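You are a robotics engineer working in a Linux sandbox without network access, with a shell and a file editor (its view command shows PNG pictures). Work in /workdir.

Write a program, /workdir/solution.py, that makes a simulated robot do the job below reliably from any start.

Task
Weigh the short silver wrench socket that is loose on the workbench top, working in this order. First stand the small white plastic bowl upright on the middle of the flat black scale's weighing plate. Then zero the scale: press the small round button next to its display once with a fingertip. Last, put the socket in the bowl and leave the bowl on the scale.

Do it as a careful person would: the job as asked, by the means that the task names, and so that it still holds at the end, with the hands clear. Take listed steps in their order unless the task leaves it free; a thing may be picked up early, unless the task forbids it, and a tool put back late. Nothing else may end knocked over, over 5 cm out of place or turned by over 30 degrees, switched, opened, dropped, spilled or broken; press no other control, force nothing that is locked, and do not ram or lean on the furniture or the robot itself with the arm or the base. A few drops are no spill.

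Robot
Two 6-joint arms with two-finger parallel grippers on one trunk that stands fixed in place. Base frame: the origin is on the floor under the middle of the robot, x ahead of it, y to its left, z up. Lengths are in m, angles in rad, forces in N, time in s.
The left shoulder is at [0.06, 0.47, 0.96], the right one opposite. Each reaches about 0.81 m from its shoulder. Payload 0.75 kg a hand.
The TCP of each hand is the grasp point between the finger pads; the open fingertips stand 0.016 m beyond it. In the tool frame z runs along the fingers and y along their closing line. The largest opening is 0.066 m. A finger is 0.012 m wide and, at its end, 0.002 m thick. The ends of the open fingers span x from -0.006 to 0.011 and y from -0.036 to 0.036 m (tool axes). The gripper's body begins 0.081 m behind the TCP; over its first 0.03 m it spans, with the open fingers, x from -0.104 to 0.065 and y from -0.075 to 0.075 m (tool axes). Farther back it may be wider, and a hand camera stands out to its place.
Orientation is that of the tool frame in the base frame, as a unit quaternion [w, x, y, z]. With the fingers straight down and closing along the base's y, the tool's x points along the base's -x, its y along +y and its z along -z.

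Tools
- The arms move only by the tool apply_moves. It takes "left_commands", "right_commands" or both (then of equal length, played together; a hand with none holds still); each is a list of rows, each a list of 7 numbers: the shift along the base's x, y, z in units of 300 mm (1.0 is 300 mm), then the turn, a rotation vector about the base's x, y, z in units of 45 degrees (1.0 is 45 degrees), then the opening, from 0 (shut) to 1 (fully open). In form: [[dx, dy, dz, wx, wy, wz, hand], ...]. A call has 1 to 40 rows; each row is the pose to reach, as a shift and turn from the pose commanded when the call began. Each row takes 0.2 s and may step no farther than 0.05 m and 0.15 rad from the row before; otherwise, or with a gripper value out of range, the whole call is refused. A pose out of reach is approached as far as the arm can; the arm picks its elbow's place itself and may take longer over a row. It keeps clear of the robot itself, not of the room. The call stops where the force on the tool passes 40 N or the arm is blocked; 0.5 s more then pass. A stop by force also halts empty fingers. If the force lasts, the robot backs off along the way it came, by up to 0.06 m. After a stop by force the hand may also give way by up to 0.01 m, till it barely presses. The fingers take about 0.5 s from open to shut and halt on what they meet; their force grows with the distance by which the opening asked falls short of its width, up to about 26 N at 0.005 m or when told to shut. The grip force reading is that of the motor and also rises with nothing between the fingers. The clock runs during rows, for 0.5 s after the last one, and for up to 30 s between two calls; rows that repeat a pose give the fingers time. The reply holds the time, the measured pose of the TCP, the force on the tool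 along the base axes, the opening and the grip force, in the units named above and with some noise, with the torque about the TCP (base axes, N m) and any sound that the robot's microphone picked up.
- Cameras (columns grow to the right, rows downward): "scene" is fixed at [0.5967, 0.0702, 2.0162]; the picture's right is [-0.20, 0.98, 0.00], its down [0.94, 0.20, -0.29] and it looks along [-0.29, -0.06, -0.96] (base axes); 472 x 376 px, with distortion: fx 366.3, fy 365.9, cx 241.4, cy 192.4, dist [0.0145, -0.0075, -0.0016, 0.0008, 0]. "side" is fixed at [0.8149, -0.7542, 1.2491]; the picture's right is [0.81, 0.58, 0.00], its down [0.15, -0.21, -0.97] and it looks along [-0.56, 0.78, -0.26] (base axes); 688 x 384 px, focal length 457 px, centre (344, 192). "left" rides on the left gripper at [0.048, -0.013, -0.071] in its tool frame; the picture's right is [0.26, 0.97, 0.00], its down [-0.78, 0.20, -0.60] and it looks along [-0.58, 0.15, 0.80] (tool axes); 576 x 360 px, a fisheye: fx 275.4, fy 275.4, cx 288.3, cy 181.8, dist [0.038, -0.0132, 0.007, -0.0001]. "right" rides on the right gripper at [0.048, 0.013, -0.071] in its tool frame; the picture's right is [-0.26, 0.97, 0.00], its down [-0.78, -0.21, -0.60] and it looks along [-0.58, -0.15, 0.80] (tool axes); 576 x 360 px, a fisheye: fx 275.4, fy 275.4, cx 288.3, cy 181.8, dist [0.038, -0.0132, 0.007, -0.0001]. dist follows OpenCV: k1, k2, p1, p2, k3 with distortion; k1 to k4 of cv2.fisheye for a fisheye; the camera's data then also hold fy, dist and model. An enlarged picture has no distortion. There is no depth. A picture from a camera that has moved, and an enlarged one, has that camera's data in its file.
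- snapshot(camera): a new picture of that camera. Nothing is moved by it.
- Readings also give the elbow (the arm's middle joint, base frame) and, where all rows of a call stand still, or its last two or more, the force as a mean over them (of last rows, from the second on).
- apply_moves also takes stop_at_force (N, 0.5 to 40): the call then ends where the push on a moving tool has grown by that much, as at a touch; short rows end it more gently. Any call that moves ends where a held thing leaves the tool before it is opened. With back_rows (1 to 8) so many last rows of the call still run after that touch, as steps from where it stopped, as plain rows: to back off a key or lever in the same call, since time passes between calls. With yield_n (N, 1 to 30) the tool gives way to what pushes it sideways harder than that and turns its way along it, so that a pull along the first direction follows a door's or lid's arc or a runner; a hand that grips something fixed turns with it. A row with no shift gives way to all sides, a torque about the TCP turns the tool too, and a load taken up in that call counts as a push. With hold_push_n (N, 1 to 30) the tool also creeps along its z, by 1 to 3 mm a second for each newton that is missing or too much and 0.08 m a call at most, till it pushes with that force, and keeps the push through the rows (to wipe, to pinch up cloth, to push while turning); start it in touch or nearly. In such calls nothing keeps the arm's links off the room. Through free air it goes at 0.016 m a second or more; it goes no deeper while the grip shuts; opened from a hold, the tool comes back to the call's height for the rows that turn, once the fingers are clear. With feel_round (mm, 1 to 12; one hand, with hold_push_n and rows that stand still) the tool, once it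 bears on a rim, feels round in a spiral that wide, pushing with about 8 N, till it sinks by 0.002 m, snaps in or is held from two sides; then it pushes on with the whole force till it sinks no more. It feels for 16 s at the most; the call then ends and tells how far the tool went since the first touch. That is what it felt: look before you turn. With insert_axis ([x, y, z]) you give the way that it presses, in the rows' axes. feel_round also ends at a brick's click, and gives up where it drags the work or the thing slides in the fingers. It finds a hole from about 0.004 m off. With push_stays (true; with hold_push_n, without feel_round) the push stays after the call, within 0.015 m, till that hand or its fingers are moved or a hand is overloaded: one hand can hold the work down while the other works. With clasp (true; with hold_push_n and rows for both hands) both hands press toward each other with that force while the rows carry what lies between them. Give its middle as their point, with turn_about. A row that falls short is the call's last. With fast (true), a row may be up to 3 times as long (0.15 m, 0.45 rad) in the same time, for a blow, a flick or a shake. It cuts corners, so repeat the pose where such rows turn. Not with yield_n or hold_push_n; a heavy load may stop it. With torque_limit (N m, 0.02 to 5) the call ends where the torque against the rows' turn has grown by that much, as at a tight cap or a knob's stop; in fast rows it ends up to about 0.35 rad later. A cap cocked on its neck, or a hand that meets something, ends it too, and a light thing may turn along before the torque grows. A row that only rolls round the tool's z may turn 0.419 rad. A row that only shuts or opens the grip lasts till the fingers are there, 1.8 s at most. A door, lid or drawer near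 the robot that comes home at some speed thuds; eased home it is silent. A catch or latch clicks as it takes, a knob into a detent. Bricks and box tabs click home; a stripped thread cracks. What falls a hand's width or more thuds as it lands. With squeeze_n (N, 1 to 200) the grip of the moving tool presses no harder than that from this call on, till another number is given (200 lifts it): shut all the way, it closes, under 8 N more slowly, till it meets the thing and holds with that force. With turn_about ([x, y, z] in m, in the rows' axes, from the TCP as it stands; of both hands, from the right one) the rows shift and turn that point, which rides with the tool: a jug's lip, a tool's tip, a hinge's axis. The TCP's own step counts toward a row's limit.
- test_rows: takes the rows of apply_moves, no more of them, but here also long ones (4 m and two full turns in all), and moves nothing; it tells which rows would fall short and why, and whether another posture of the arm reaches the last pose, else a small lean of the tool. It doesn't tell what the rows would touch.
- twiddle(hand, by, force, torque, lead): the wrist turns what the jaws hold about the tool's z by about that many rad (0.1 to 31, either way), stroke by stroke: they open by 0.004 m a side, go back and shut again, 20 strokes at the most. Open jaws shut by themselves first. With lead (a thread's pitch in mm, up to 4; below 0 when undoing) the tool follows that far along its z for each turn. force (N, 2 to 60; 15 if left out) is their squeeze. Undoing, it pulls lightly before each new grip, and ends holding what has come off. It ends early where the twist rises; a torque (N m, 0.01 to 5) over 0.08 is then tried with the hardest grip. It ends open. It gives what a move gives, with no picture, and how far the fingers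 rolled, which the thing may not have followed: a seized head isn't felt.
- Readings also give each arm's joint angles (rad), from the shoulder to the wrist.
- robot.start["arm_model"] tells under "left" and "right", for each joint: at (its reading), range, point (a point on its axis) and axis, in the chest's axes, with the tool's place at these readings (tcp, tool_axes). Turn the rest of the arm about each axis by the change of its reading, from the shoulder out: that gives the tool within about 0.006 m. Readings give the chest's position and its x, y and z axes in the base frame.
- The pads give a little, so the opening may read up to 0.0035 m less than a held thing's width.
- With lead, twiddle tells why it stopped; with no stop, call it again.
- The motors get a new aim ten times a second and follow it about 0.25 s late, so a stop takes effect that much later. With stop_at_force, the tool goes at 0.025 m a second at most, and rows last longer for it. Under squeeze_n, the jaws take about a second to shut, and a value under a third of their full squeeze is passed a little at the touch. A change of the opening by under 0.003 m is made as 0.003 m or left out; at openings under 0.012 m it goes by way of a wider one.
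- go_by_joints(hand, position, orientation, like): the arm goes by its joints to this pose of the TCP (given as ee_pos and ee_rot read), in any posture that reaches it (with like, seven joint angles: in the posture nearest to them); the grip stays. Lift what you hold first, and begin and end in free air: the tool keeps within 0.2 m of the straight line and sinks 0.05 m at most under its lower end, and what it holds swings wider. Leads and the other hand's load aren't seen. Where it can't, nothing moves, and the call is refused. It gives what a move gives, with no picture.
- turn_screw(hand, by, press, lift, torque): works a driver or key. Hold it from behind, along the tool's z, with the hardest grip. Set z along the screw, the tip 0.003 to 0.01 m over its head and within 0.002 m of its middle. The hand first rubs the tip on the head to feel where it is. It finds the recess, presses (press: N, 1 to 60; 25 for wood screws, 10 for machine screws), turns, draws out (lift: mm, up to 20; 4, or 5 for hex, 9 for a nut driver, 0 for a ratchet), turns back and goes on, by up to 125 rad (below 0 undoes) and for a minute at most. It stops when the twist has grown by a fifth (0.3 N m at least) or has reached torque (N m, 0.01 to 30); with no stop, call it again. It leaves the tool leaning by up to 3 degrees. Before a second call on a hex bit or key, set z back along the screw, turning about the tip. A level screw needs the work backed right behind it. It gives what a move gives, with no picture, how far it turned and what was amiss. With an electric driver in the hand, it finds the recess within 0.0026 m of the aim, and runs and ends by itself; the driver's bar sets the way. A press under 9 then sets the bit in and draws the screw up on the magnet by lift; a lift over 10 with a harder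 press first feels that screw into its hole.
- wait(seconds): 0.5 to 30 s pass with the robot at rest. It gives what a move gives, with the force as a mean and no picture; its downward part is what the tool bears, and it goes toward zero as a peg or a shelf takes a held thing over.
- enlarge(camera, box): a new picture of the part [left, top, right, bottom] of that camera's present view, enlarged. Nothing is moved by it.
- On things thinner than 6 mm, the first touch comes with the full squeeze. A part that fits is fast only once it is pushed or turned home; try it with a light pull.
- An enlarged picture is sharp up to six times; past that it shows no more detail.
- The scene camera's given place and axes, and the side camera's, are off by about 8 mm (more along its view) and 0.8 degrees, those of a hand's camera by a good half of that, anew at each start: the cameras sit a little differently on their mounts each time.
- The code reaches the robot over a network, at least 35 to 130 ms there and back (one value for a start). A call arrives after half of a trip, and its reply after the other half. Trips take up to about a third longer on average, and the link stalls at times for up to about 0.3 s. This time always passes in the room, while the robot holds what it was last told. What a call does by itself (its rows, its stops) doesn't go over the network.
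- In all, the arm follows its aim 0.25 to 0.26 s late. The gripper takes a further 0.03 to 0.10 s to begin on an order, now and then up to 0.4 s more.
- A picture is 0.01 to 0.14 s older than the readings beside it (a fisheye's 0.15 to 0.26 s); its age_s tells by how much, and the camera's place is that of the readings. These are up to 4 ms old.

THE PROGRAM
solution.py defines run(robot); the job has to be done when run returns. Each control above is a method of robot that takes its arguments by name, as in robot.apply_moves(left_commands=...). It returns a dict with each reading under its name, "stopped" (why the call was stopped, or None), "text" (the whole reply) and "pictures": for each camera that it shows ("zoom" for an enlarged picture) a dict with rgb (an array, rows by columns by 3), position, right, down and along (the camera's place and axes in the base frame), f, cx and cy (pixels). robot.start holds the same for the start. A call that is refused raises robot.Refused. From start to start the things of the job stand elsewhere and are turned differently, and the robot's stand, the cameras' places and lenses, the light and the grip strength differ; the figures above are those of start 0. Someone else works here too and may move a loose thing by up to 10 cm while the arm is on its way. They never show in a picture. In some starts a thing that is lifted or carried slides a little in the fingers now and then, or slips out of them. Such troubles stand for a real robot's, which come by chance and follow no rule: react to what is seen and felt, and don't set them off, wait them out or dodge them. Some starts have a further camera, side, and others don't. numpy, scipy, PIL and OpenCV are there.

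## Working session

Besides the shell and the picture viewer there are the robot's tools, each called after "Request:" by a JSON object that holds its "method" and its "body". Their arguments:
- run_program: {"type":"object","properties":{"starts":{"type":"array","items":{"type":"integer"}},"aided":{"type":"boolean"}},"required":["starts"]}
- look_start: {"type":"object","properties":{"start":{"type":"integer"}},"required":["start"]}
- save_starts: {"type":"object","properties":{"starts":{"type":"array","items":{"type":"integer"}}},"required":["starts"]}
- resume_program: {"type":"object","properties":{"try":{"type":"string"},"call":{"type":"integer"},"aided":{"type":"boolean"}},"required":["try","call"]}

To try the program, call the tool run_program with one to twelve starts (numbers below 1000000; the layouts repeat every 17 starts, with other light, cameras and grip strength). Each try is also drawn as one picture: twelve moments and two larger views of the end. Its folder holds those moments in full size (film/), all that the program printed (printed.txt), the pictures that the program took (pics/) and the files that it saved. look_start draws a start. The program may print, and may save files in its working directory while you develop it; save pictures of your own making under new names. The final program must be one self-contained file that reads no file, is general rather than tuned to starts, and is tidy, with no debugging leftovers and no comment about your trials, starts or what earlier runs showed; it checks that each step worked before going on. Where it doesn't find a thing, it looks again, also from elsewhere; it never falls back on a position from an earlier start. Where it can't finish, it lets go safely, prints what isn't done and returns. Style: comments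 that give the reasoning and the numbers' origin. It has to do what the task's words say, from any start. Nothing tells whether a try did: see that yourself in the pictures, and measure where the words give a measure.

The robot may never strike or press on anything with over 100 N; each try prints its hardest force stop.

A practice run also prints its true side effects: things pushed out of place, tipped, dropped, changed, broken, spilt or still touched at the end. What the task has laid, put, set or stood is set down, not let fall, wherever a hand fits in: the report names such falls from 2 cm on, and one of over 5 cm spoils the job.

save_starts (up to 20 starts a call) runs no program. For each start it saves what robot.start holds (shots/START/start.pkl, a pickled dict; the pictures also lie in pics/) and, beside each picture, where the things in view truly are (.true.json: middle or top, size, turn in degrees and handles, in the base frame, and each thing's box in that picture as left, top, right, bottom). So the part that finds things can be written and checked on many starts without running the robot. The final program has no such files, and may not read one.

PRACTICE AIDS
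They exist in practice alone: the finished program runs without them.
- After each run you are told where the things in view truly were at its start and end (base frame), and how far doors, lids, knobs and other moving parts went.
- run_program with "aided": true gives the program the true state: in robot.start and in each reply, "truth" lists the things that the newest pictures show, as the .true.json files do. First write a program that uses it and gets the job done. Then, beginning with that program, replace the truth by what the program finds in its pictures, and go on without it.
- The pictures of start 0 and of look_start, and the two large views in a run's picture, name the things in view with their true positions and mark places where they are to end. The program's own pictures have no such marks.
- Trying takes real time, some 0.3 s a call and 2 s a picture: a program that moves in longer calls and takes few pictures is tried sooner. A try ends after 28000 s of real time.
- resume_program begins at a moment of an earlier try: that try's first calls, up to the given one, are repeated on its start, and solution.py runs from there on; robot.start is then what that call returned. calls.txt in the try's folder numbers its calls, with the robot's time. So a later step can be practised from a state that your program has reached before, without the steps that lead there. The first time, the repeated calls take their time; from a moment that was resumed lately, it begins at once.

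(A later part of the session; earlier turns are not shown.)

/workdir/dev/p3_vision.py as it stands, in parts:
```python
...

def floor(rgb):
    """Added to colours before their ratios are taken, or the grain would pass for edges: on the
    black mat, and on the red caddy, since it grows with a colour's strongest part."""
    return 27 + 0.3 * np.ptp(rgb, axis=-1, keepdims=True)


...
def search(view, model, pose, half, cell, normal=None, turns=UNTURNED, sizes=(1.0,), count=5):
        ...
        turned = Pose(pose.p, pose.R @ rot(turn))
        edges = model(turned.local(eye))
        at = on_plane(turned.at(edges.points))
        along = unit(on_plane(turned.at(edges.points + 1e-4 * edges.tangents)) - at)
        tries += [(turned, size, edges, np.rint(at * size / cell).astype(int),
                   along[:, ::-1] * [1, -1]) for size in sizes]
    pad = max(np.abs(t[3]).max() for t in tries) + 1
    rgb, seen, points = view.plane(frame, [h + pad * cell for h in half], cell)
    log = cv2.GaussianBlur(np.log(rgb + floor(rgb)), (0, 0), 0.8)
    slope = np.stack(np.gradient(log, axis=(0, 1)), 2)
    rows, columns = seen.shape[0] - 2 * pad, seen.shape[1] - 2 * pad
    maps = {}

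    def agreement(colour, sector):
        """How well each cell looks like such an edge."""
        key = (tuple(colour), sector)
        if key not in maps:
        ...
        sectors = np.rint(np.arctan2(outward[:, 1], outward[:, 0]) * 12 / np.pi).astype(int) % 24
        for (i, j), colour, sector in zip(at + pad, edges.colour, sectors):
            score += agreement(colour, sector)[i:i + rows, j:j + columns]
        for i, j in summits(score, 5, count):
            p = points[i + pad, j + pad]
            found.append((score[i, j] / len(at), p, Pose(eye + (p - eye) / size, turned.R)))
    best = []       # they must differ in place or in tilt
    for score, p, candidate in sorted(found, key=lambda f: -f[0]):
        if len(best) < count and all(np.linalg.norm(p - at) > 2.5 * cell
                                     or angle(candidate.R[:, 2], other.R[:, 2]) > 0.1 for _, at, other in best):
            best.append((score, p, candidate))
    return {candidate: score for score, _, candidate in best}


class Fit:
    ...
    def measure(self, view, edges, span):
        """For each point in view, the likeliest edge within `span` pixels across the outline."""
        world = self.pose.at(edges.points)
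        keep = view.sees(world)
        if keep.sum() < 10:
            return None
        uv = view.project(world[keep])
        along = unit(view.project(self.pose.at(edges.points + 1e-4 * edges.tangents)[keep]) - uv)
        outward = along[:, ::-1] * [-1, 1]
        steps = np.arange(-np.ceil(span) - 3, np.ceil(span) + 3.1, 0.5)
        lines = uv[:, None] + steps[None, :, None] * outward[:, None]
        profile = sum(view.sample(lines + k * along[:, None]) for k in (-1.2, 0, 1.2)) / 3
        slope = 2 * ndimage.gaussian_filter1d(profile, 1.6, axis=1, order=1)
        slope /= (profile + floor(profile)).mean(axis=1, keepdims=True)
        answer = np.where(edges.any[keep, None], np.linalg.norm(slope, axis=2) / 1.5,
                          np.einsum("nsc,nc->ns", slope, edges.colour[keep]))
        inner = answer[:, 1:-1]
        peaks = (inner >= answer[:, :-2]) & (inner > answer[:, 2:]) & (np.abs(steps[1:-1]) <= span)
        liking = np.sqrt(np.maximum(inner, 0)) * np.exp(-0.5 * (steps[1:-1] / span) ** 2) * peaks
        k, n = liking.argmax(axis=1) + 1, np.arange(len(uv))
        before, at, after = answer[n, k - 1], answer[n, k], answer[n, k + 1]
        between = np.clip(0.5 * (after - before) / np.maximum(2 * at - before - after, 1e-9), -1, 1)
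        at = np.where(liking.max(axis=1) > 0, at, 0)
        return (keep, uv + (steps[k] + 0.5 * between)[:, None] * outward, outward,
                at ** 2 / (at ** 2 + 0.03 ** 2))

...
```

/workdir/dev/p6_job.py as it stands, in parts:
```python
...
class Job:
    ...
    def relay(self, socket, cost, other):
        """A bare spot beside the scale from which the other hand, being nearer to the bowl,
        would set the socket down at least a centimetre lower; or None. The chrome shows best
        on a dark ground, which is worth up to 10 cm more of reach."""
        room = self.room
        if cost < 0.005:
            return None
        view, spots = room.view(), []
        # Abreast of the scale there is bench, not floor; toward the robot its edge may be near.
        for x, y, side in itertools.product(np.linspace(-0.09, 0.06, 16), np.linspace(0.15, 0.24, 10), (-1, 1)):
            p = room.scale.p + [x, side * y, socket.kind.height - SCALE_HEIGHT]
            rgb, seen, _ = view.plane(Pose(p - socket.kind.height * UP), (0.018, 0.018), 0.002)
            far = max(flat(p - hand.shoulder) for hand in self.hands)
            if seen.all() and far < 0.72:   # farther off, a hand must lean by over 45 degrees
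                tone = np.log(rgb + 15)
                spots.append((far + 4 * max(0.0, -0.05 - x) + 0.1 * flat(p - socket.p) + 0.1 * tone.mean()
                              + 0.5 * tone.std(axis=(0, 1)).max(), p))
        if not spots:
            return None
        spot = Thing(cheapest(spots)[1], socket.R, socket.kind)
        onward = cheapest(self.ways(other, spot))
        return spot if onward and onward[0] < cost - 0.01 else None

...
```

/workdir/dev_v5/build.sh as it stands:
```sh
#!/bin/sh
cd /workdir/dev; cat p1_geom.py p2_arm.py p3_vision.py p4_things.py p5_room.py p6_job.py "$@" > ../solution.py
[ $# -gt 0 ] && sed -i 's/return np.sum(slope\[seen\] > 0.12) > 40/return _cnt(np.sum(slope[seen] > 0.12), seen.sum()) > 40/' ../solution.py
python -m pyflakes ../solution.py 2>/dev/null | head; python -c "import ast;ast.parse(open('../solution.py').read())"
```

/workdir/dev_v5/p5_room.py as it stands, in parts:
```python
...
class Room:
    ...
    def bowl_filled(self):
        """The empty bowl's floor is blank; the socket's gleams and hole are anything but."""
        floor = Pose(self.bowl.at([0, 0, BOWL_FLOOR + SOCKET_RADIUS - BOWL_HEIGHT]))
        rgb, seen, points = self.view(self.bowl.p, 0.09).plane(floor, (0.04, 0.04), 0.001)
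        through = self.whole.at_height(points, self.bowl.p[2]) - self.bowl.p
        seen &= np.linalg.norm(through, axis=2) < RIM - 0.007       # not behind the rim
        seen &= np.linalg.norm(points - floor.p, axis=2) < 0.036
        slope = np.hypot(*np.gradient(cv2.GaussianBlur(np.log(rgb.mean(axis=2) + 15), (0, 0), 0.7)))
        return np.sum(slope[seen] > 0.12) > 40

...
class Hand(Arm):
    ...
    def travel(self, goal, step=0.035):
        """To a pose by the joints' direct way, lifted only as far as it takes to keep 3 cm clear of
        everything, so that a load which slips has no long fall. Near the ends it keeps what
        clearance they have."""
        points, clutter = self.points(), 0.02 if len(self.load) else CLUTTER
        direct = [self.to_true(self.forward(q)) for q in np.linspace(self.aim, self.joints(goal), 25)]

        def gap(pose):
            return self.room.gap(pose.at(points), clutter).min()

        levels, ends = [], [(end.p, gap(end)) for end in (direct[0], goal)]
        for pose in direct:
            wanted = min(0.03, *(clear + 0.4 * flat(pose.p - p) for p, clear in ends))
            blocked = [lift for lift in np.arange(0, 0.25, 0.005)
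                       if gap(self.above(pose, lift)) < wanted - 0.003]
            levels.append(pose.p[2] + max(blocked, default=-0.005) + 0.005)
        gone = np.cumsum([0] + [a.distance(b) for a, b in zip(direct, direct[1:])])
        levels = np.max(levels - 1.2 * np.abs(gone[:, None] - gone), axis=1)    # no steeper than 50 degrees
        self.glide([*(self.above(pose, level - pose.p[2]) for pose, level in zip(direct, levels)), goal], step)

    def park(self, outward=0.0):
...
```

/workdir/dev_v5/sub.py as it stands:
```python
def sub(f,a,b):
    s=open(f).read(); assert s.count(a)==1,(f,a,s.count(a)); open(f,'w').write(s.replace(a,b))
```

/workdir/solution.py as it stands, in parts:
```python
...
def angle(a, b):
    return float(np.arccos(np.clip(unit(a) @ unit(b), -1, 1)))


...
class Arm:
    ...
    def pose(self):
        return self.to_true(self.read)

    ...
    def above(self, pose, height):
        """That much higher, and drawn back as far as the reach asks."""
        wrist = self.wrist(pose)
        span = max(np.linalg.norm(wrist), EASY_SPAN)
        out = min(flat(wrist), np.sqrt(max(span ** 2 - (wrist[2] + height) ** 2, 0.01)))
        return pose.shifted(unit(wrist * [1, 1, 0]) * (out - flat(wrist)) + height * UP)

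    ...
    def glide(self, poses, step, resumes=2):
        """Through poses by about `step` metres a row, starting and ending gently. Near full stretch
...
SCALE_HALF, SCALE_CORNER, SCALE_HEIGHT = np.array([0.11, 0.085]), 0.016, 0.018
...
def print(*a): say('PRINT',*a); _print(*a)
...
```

Request:
{"method": "run_program", "body": {"starts": [92,97,109,114,126,131], "aided": true}}

```text
start 92: the program ran to its end; ended at 109 s after 83 calls; force stops 0; side effects: none; picture: runs/029_start92/film.png
truly, at the start (base frame, m): plastic bowl middle [0.54, 0.066, 0.938], turned 167.0 degrees; parts scale pan top [0.538, -0.11, 0.918], turned -90.0 degrees; parts scale tare button middle [0.434, -0.165, 0.919], slid to -0.0 (shut 0.0, open 0.002); socket middle [0.602, -0.416, 0.92], turned -126.0 degrees; parts scale middle [0.52, -0.11, 0.909], turned -90.0 degrees; woodworking vise jaw middle [0.325, -0.37, 0.835], slid to 0.0 (shut -0.12, open 0.044); green mat middle [0.565, -0.41, 0.904], turned -90.0 degrees
truly, at the end (base frame, m): plastic bowl middle [0.537, -0.11, 0.956], turned 149.0 degrees; parts scale pan top [0.538, -0.11, 0.918], turned -90.0 degrees; parts scale tare button middle [0.434, -0.165, 0.919], slid to -0.0 (shut 0.0, open 0.002); socket middle [0.55, -0.102, 0.936], turned -95.0 degrees; woodworking vise jaw middle [0.325, -0.37, 0.835], slid to 0.0 (shut -0.12, open 0.044); pliers jaw middle [0.523, -0.623, 0.908], turned to 0.0 degrees (shut 0.0, open 28.0); green mat middle [0.565, -0.41, 0.904], turned -90.0 degrees; combination pliers middle [0.525, -0.643, 0.908], turned -8.0 degrees; woodworking vise handle middle [0.272, -0.374, 0.741], turned to 0.0 degrees (shut 0.0, open 360.0)
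truly, parts that move: parts scale tare button slides from 0 (shut) to 2 (open) mm: -0 at the start, -0 to 2 on the way, -0 at the end; woodworking vise jaw slides from -120 (shut) to 44 (open) mm: 0 at the start, 0 to 0 on the way, 0 at the end; pliers jaw turns from 0 (shut) to 28 (open) degrees: 0 at the start, 0 to 0 on the way, 0 at the end; woodworking vise handle turns from 0 (shut) to 360 (open) degrees: 0 at the start, 0 to 0 on the way, 0 at the end; right top bench drawer slides from 0 (shut) to 451 (open) mm: 0 at the start, 0 to 0 on the way, 0 at the end
Done: the socket is in the bowl, on the scale that was zeroed with that bowl.

start 97: the program ran to its end; ended at 163 s after 119 calls; force stops 0; side effects: none; picture: runs/029_start97/film.png
truly, at the start (base frame, m): plastic bowl middle [0.565, 0.082, 0.938], turned -174.0 degrees; parts scale pan top [0.538, -0.11, 0.918], turned -90.0 degrees; parts scale tare button middle [0.434, -0.165, 0.919], slid to -0.0 (shut 0.0, open 0.002); socket middle [0.632, -0.428, 0.92], turned -134.0 degrees; parts scale middle [0.52, -0.11, 0.909], turned -90.0 degrees; woodworking vise jaw middle [0.325, -0.37, 0.835], slid to 0.0 (shut -0.12, open 0.044); green mat middle [0.565, -0.41, 0.904], turned -90.0 degrees
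truly, at the end (base frame, m): plastic bowl middle [0.538, -0.109, 0.956], turned 168.0 degrees; parts scale pan top [0.538, -0.11, 0.918], turned -90.0 degrees; parts scale tare button middle [0.434, -0.165, 0.919], slid to -0.0 (shut 0.0, open 0.002); socket middle [0.553, -0.098, 0.936], turned -100.0 degrees; woodworking vise jaw middle [0.325, -0.37, 0.835], slid to 0.0 (shut -0.12, open 0.044); pliers jaw middle [0.523, -0.623, 0.908], turned to 0.0 degrees (shut 0.0, open 28.0); green mat middle [0.565, -0.41, 0.904], turned -90.0 degrees; combination pliers middle [0.525, -0.643, 0.908], turned -8.0 degrees; woodworking vise handle middle [0.272, -0.374, 0.741], turned to 0.0 degrees (shut 0.0, open 360.0)
truly, parts that move: parts scale tare button slides from 0 (shut) to 2 (open) mm: -0 at the start, -0 to 2 on the way, -0 at the end; woodworking vise jaw slides from -120 (shut) to 44 (open) mm: 0 at the start, 0 to 0 on the way, 0 at the end; pliers jaw turns from 0 (shut) to 28 (open) degrees: 0 at the start, 0 to 0 on the way, 0 at the end; woodworking vise handle turns from 0 (shut) to 360 (open) degrees: 0 at the start, 0 to 0 on the way, 0 at the end; right top bench drawer slides from 0 (shut) to 451 (open) mm: 0 at the start, 0 to 0 on the way, 0 at the end
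Trouble: no hand can carry the bowl to the plate.
Done: the socket is in the bowl, on the scale that was zeroed with that bowl.

start 109: the program ran to its end; ended at 108 s after 82 calls; force stops 0; side effects: none; picture: runs/029_start109/film.png
truly, at the start (base frame, m): plastic bowl middle [0.54, 0.066, 0.938], turned 167.0 degrees; parts scale pan top [0.538, -0.11, 0.918], turned -90.0 degrees; parts scale tare button middle [0.434, -0.165, 0.919], slid to -0.0 (shut 0.0, open 0.002); socket middle [0.602, -0.416, 0.92], turned -126.0 degrees; parts scale middle [0.52, -0.11, 0.909], turned -90.0 degrees; woodworking vise jaw middle [0.325, -0.37, 0.835], slid to 0.0 (shut -0.12, open 0.044); green mat middle [0.565, -0.41, 0.904], turned -90.0 degrees
truly, at the end (base frame, m): plastic bowl middle [0.54, -0.109, 0.956], turned 149.0 degrees; parts scale pan top [0.538, -0.11, 0.918], turned -90.0 degrees; parts scale tare button middle [0.434, -0.165, 0.919], slid to -0.0 (shut 0.0, open 0.002); socket middle [0.551, -0.1, 0.936], turned -94.0 degrees; woodworking vise jaw middle [0.325, -0.37, 0.835], slid to 0.0 (shut -0.12, open 0.044); pliers jaw middle [0.523, -0.623, 0.908], turned to 0.0 degrees (shut 0.0, open 28.0); green mat middle [0.565, -0.41, 0.904], turned -90.0 degrees; combination pliers middle [0.525, -0.643, 0.908], turned -8.0 degrees; woodworking vise handle middle [0.272, -0.374, 0.741], turned to 0.0 degrees (shut 0.0, open 360.0)
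truly, parts that move: parts scale tare button slides from 0 (shut) to 2 (open) mm: -0 at the start, -0 to 2 on the way, -0 at the end; woodworking vise jaw slides from -120 (shut) to 44 (open) mm: 0 at the start, 0 to 0 on the way, 0 at the end; pliers jaw turns from 0 (shut) to 28 (open) degrees: 0 at the start, 0 to 0 on the way, 0 at the end; woodworking vise handle turns from 0 (shut) to 360 (open) degrees: 0 at the start, 0 to 0 on the way, 0 at the end; right top bench drawer slides from 0 (shut) to 451 (open) mm: 0 at the start, 0 to 0 on the way, 0 at the end
Done: the socket is in the bowl, on the scale that was zeroed with that bowl.

start 114: the program ran to its end; ended at 146 s after 104 calls; force stops 0; side effects: none; picture: runs/029_start114/film.png
truly, at the start (base frame, m): plastic bowl middle [0.565, 0.082, 0.938], turned -174.0 degrees; parts scale pan top [0.538, -0.11, 0.918], turned -90.0 degrees; parts scale tare button middle [0.434, -0.165, 0.919], slid to -0.0 (shut 0.0, open 0.002); socket middle [0.632, -0.428, 0.92], turned -134.0 degrees; parts scale middle [0.52, -0.11, 0.909], turned -90.0 degrees; woodworking vise jaw middle [0.325, -0.37, 0.835], slid to 0.0 (shut -0.12, open 0.044); green mat middle [0.565, -0.41, 0.904], turned -90.0 degrees
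truly, at the end (base frame, m): plastic bowl middle [0.537, -0.111, 0.956], turned 180.0 degrees; parts scale pan top [0.538, -0.11, 0.918], turned -90.0 degrees; parts scale tare button middle [0.434, -0.165, 0.919], slid to -0.0 (shut 0.0, open 0.002); socket middle [0.549, -0.103, 0.936], turned -101.0 degrees; woodworking vise jaw middle [0.325, -0.37, 0.835], slid to 0.0 (shut -0.12, open 0.044); pliers jaw middle [0.523, -0.623, 0.908], turned to 0.0 degrees (shut 0.0, open 28.0); green mat middle [0.565, -0.41, 0.904], turned -90.0 degrees; combination pliers middle [0.525, -0.643, 0.908], turned -8.0 degrees; woodworking vise handle middle [0.272, -0.374, 0.741], turned to 0.0 degrees (shut 0.0, open 360.0)
truly, parts that move: parts scale tare button slides from 0 (shut) to 2 (open) mm: -0 at the start, -0 to 2 on the way, -0 at the end; woodworking vise jaw slides from -120 (shut) to 44 (open) mm: 0 at the start, 0 to 0 on the way, 0 at the end; pliers jaw turns from 0 (shut) to 28 (open) degrees: 0 at the start, 0 to 0 on the way, 0 at the end; woodworking vise handle turns from 0 (shut) to 360 (open) degrees: 0 at the start, 0 to 0 on the way, 0 at the end; right top bench drawer slides from 0 (shut) to 451 (open) mm: 0 at the start, 0 to 0 on the way, 0 at the end
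Trouble: the bowl has been moved.
Trouble: the socket has been moved.
Done: the socket is in the bowl, on the scale that was zeroed with that bowl.

start 126: the program ran to its end; ended at 114 s after 84 calls; force stops 0; side effects: none; picture: runs/029_start126/film.png
truly, at the start (base frame, m): plastic bowl middle [0.54, 0.066, 0.938], turned 167.0 degrees; parts scale pan top [0.538, -0.11, 0.918], turned -90.0 degrees; parts scale tare button middle [0.434, -0.165, 0.919], slid to -0.0 (shut 0.0, open 0.002); socket middle [0.602, -0.416, 0.92], turned -126.0 degrees; parts scale middle [0.52, -0.11, 0.909], turned -90.0 degrees; woodworking vise jaw middle [0.325, -0.37, 0.835], slid to 0.0 (shut -0.12, open 0.044); green mat middle [0.565, -0.41, 0.904], turned -90.0 degrees
truly, at the end (base frame, m): plastic bowl middle [0.544, -0.111, 0.956], turned 160.0 degrees; parts scale pan top [0.538, -0.11, 0.918], turned -90.0 degrees; parts scale tare button middle [0.434, -0.165, 0.919], slid to -0.0 (shut 0.0, open 0.002); socket middle [0.556, -0.104, 0.936], turned -94.0 degrees; woodworking vise jaw middle [0.325, -0.37, 0.835], slid to 0.0 (shut -0.12, open 0.044); pliers jaw middle [0.523, -0.623, 0.908], turned to 0.0 degrees (shut 0.0, open 28.0); green mat middle [0.565, -0.41, 0.904], turned -90.0 degrees; combination pliers middle [0.525, -0.643, 0.908], turned -8.0 degrees; woodworking vise handle middle [0.272, -0.374, 0.741], turned to 0.0 degrees (shut 0.0, open 360.0)
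truly, parts that move: parts scale tare button slides from 0 (shut) to 2 (open) mm: -0 at the start, -0 to 2 on the way, -0 at the end; woodworking vise jaw slides from -120 (shut) to 44 (open) mm: 0 at the start, 0 to 0 on the way, 0 at the end; pliers jaw turns from 0 (shut) to 28 (open) degrees: 0 at the start, 0 to 0 on the way, 0 at the end; woodworking vise handle turns from 0 (shut) to 360 (open) degrees: 0 at the start, 0 to 0 on the way, 0 at the end; right top bench drawer slides from 0 (shut) to 451 (open) mm: 0 at the start, 0 to 0 on the way, 0 at the end
Done: the socket is in the bowl, on the scale that was zeroed with that bowl.

start 131: the program ran to its end; ended at 143 s after 106 calls; force stops 0; side effects: none; picture: runs/029_start131/film.png
truly, at the start (base frame, m): plastic bowl middle [0.565, 0.082, 0.938], turned -174.0 degrees; parts scale pan top [0.538, -0.11, 0.918], turned -90.0 degrees; parts scale tare button middle [0.434, -0.165, 0.919], slid to -0.0 (shut 0.0, open 0.002); socket middle [0.632, -0.428, 0.92], turned -134.0 degrees; parts scale middle [0.52, -0.11, 0.909], turned -90.0 degrees; woodworking vise jaw middle [0.325, -0.37, 0.835], slid to 0.0 (shut -0.12, open 0.044); green mat middle [0.565, -0.41, 0.904], turned -90.0 degrees
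truly, at the end (base frame, m): plastic bowl middle [0.54, -0.11, 0.956], turned 172.0 degrees; parts scale pan top [0.538, -0.11, 0.918], turned -90.0 degrees; parts scale tare button middle [0.434, -0.165, 0.919], slid to -0.0 (shut 0.0, open 0.002); socket middle [0.556, -0.099, 0.936], turned -100.0 degrees; woodworking vise jaw middle [0.325, -0.37, 0.835], slid to 0.0 (shut -0.12, open 0.044); pliers jaw middle [0.523, -0.623, 0.908], turned to 0.0 degrees (shut 0.0, open 28.0); green mat middle [0.565, -0.41, 0.904], turned -90.0 degrees; combination pliers middle [0.525, -0.643, 0.908], turned -8.0 degrees; woodworking vise handle middle [0.272, -0.374, 0.741], turned to 0.0 degrees (shut 0.0, open 360.0)
truly, parts that move: parts scale tare button slides from 0 (shut) to 2 (open) mm: -0 at the start, -0 to 2 on the way, -0 at the end; woodworking vise jaw slides from -120 (shut) to 44 (open) mm: 0 at the start, 0 to 0 on the way, 0 at the end; pliers jaw turns from 0 (shut) to 28 (open) degrees: 0 at the start, 0 to 0 on the way, 0 at the end; woodworking vise handle turns from 0 (shut) to 360 (open) degrees: 0 at the start, 0 to 0 on the way, 0 at the end; right top bench drawer slides from 0 (shut) to 451 (open) mm: 0 at the start, 0 to 0 on the way, 0 at the end
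Done: the socket is in the bowl, on the scale that was zeroed with that bowl.
```

```bash
cd /workdir/dev; python - <<'E'
from sub import sub
sub('p3_vision.py','def floor(rgb):','def pedestal(rgb):')
sub('p3_vision.py','np.log(rgb + floor(rgb))','np.log(rgb + pedestal(rgb))')
sub('p3_vision.py','(profile + floor(profile))','(profile + pedestal(profile))')
sub('p5_room.py','''        """The empty bowl's floor is blank; the socket's gleams and hole are anything but."""''',
'''        """The empty bowl's floor is blank. The socket's gleams and hole make steep edges over
        some 400 square millimetres, and a tenth of that counts."""''')
E
./build.sh; cd ..; awk 'length>110{print FILENAME": "FNR": "length}' solution.py; python -m pyflakes solution.py; python -m pycodestyle --max-line-length=112 solution.py 2>&1 | head; grep -nE "start [0-9]|trial|run [0-9]|debug|DEV|truth|open\(|layout" solution.py; wc solution.py
python - <<'E'
import ast,re
src=open('/workdir/solution.py').read(); t=ast.parse(src)
names=set()
for n in ast.walk(t):
    if isinstance(n,(ast.FunctionDef,ast.ClassDef)): names.add(n.name)
    if isinstance(n,ast.Name) and isinstance(n.ctx,ast.Store): names.add(n.id)
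    if isinstance(n,ast.Attribute) and isinstance(n.ctx,ast.Store): names.add(n.attr)
print([n for n in sorted(names) if len(re.findall(r'\b%s\b'%n,src))<2])
E
```

```text
solution.py: 500: 112
solution.py: 1055: 111
solution.py: 1389: 112
python3.13: No module named pycodestyle
 1494  9219 73778 solution.py
['__matmul__']
python3.13: No module named pyflakes
```

```bash
cd /workdir/dev; python - <<'E'
from sub import sub
sub('p3_vision.py','''        if len(best) < count and all(np.linalg.norm(p - at) > 2.5 * cell
                                     or angle(candidate.R[:, 2], other.R[:, 2]) > 0.1 for _, at, other in best):
''','''        if len(best) < count and all(np.linalg.norm(p - at) > 2.5 * cell
                                     or angle(candidate.R[:, 2], other.R[:, 2]) > 0.1
                                     for _, at, other in best):
''')
sub('p5_room.py','''        self.glide([*(self.above(pose, level - pose.p[2]) for pose, level in zip(direct, levels)), goal], step)
''','''        lifted = [self.above(pose, level - pose.p[2]) for pose, level in zip(direct, levels)]
        self.glide([*lifted, goal], step)
''')
sub('p6_job.py','''        for x, y, side in itertools.product(np.linspace(-0.09, 0.06, 16), np.linspace(0.15, 0.24, 10), (-1, 1)):
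            p = room.scale.p + [x, side * y, socket.kind.height - SCALE_HEIGHT]
''','''        aside = np.linspace(0.15, 0.24, 10)
        for x, y in itertools.product(np.linspace(-0.09, 0.06, 16), np.r_[-aside, aside]):
            p = room.scale.p + [x, y, socket.kind.height - SCALE_HEIGHT]
''')
E
./build.sh; cd ..; awk 'length>110{print FILENAME": "FNR": "length}' solution.py
python - <<'E'
# undefined-name check (no pyflakes here)
import ast,builtins,symtable
src=open('/workdir/solution.py').read()
g={}; exec(compile(src,'s','exec'),g)
def walk(t):
    for s in t.get_symbols():
        if s.is_global() and s.is_referenced() and s.get_name() not in g and not hasattr(builtins,s.get_name()): print('undefined',s.get_name(),t.get_name())
        if t.get_type()=='function' and s.is_local() and s.is_assigned() and not s.is_referenced() and not s.get_name().startswith('_') and not any(s.get_name() in [x.get_name() for x in c.get_symbols()] for c in t.get_children()): print('unused',s.get_name(),t.get_name())
    for c in t.get_children(): walk(c)
walk(symtable.symtable(src,'s','exec'))
E
cp -r dev dev_v6; cp solution.py solution_final1.py; tail -25 solution.py
```

```text
undefined z top
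unused marks glide
unused along search
unused skin lying_model
unused spread locate
unused z finger_corners
unused inner finger_corners
unused outer finger_corners
undefined self top
undefined kind top
undefined point top
undefined raised top
unused points changes
unused gap travel
unused wanted travel
                hand.rise(0.07)
            hand.opening = FULL_OPENING
            hand.park()


def run(robot):
    job, troubles = Job(robot), []      # those since the last step that went through
    for _ in range(24):     # five rounds if all goes well, and one or two for each mishap
        try:
            if troubles:
                job.retire()
            step = job.next_step()
            if step is None:
                print("Done: the socket is in the bowl, on the scale that was zeroed with that bowl.")
                return
            step()
            troubles.clear()
        except (Trouble, robot.Refused) as error:
            print(f"Trouble: {error}.")
            troubles.append(str(error))
            if troubles.count(str(error)) == 6:     # so often, it is no mishap
                break
    with contextlib.suppress(Trouble, robot.Refused):
        job.retire()
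    print(f"Not done: {', '.join(STEPS[job.steps_done:])}.")
```

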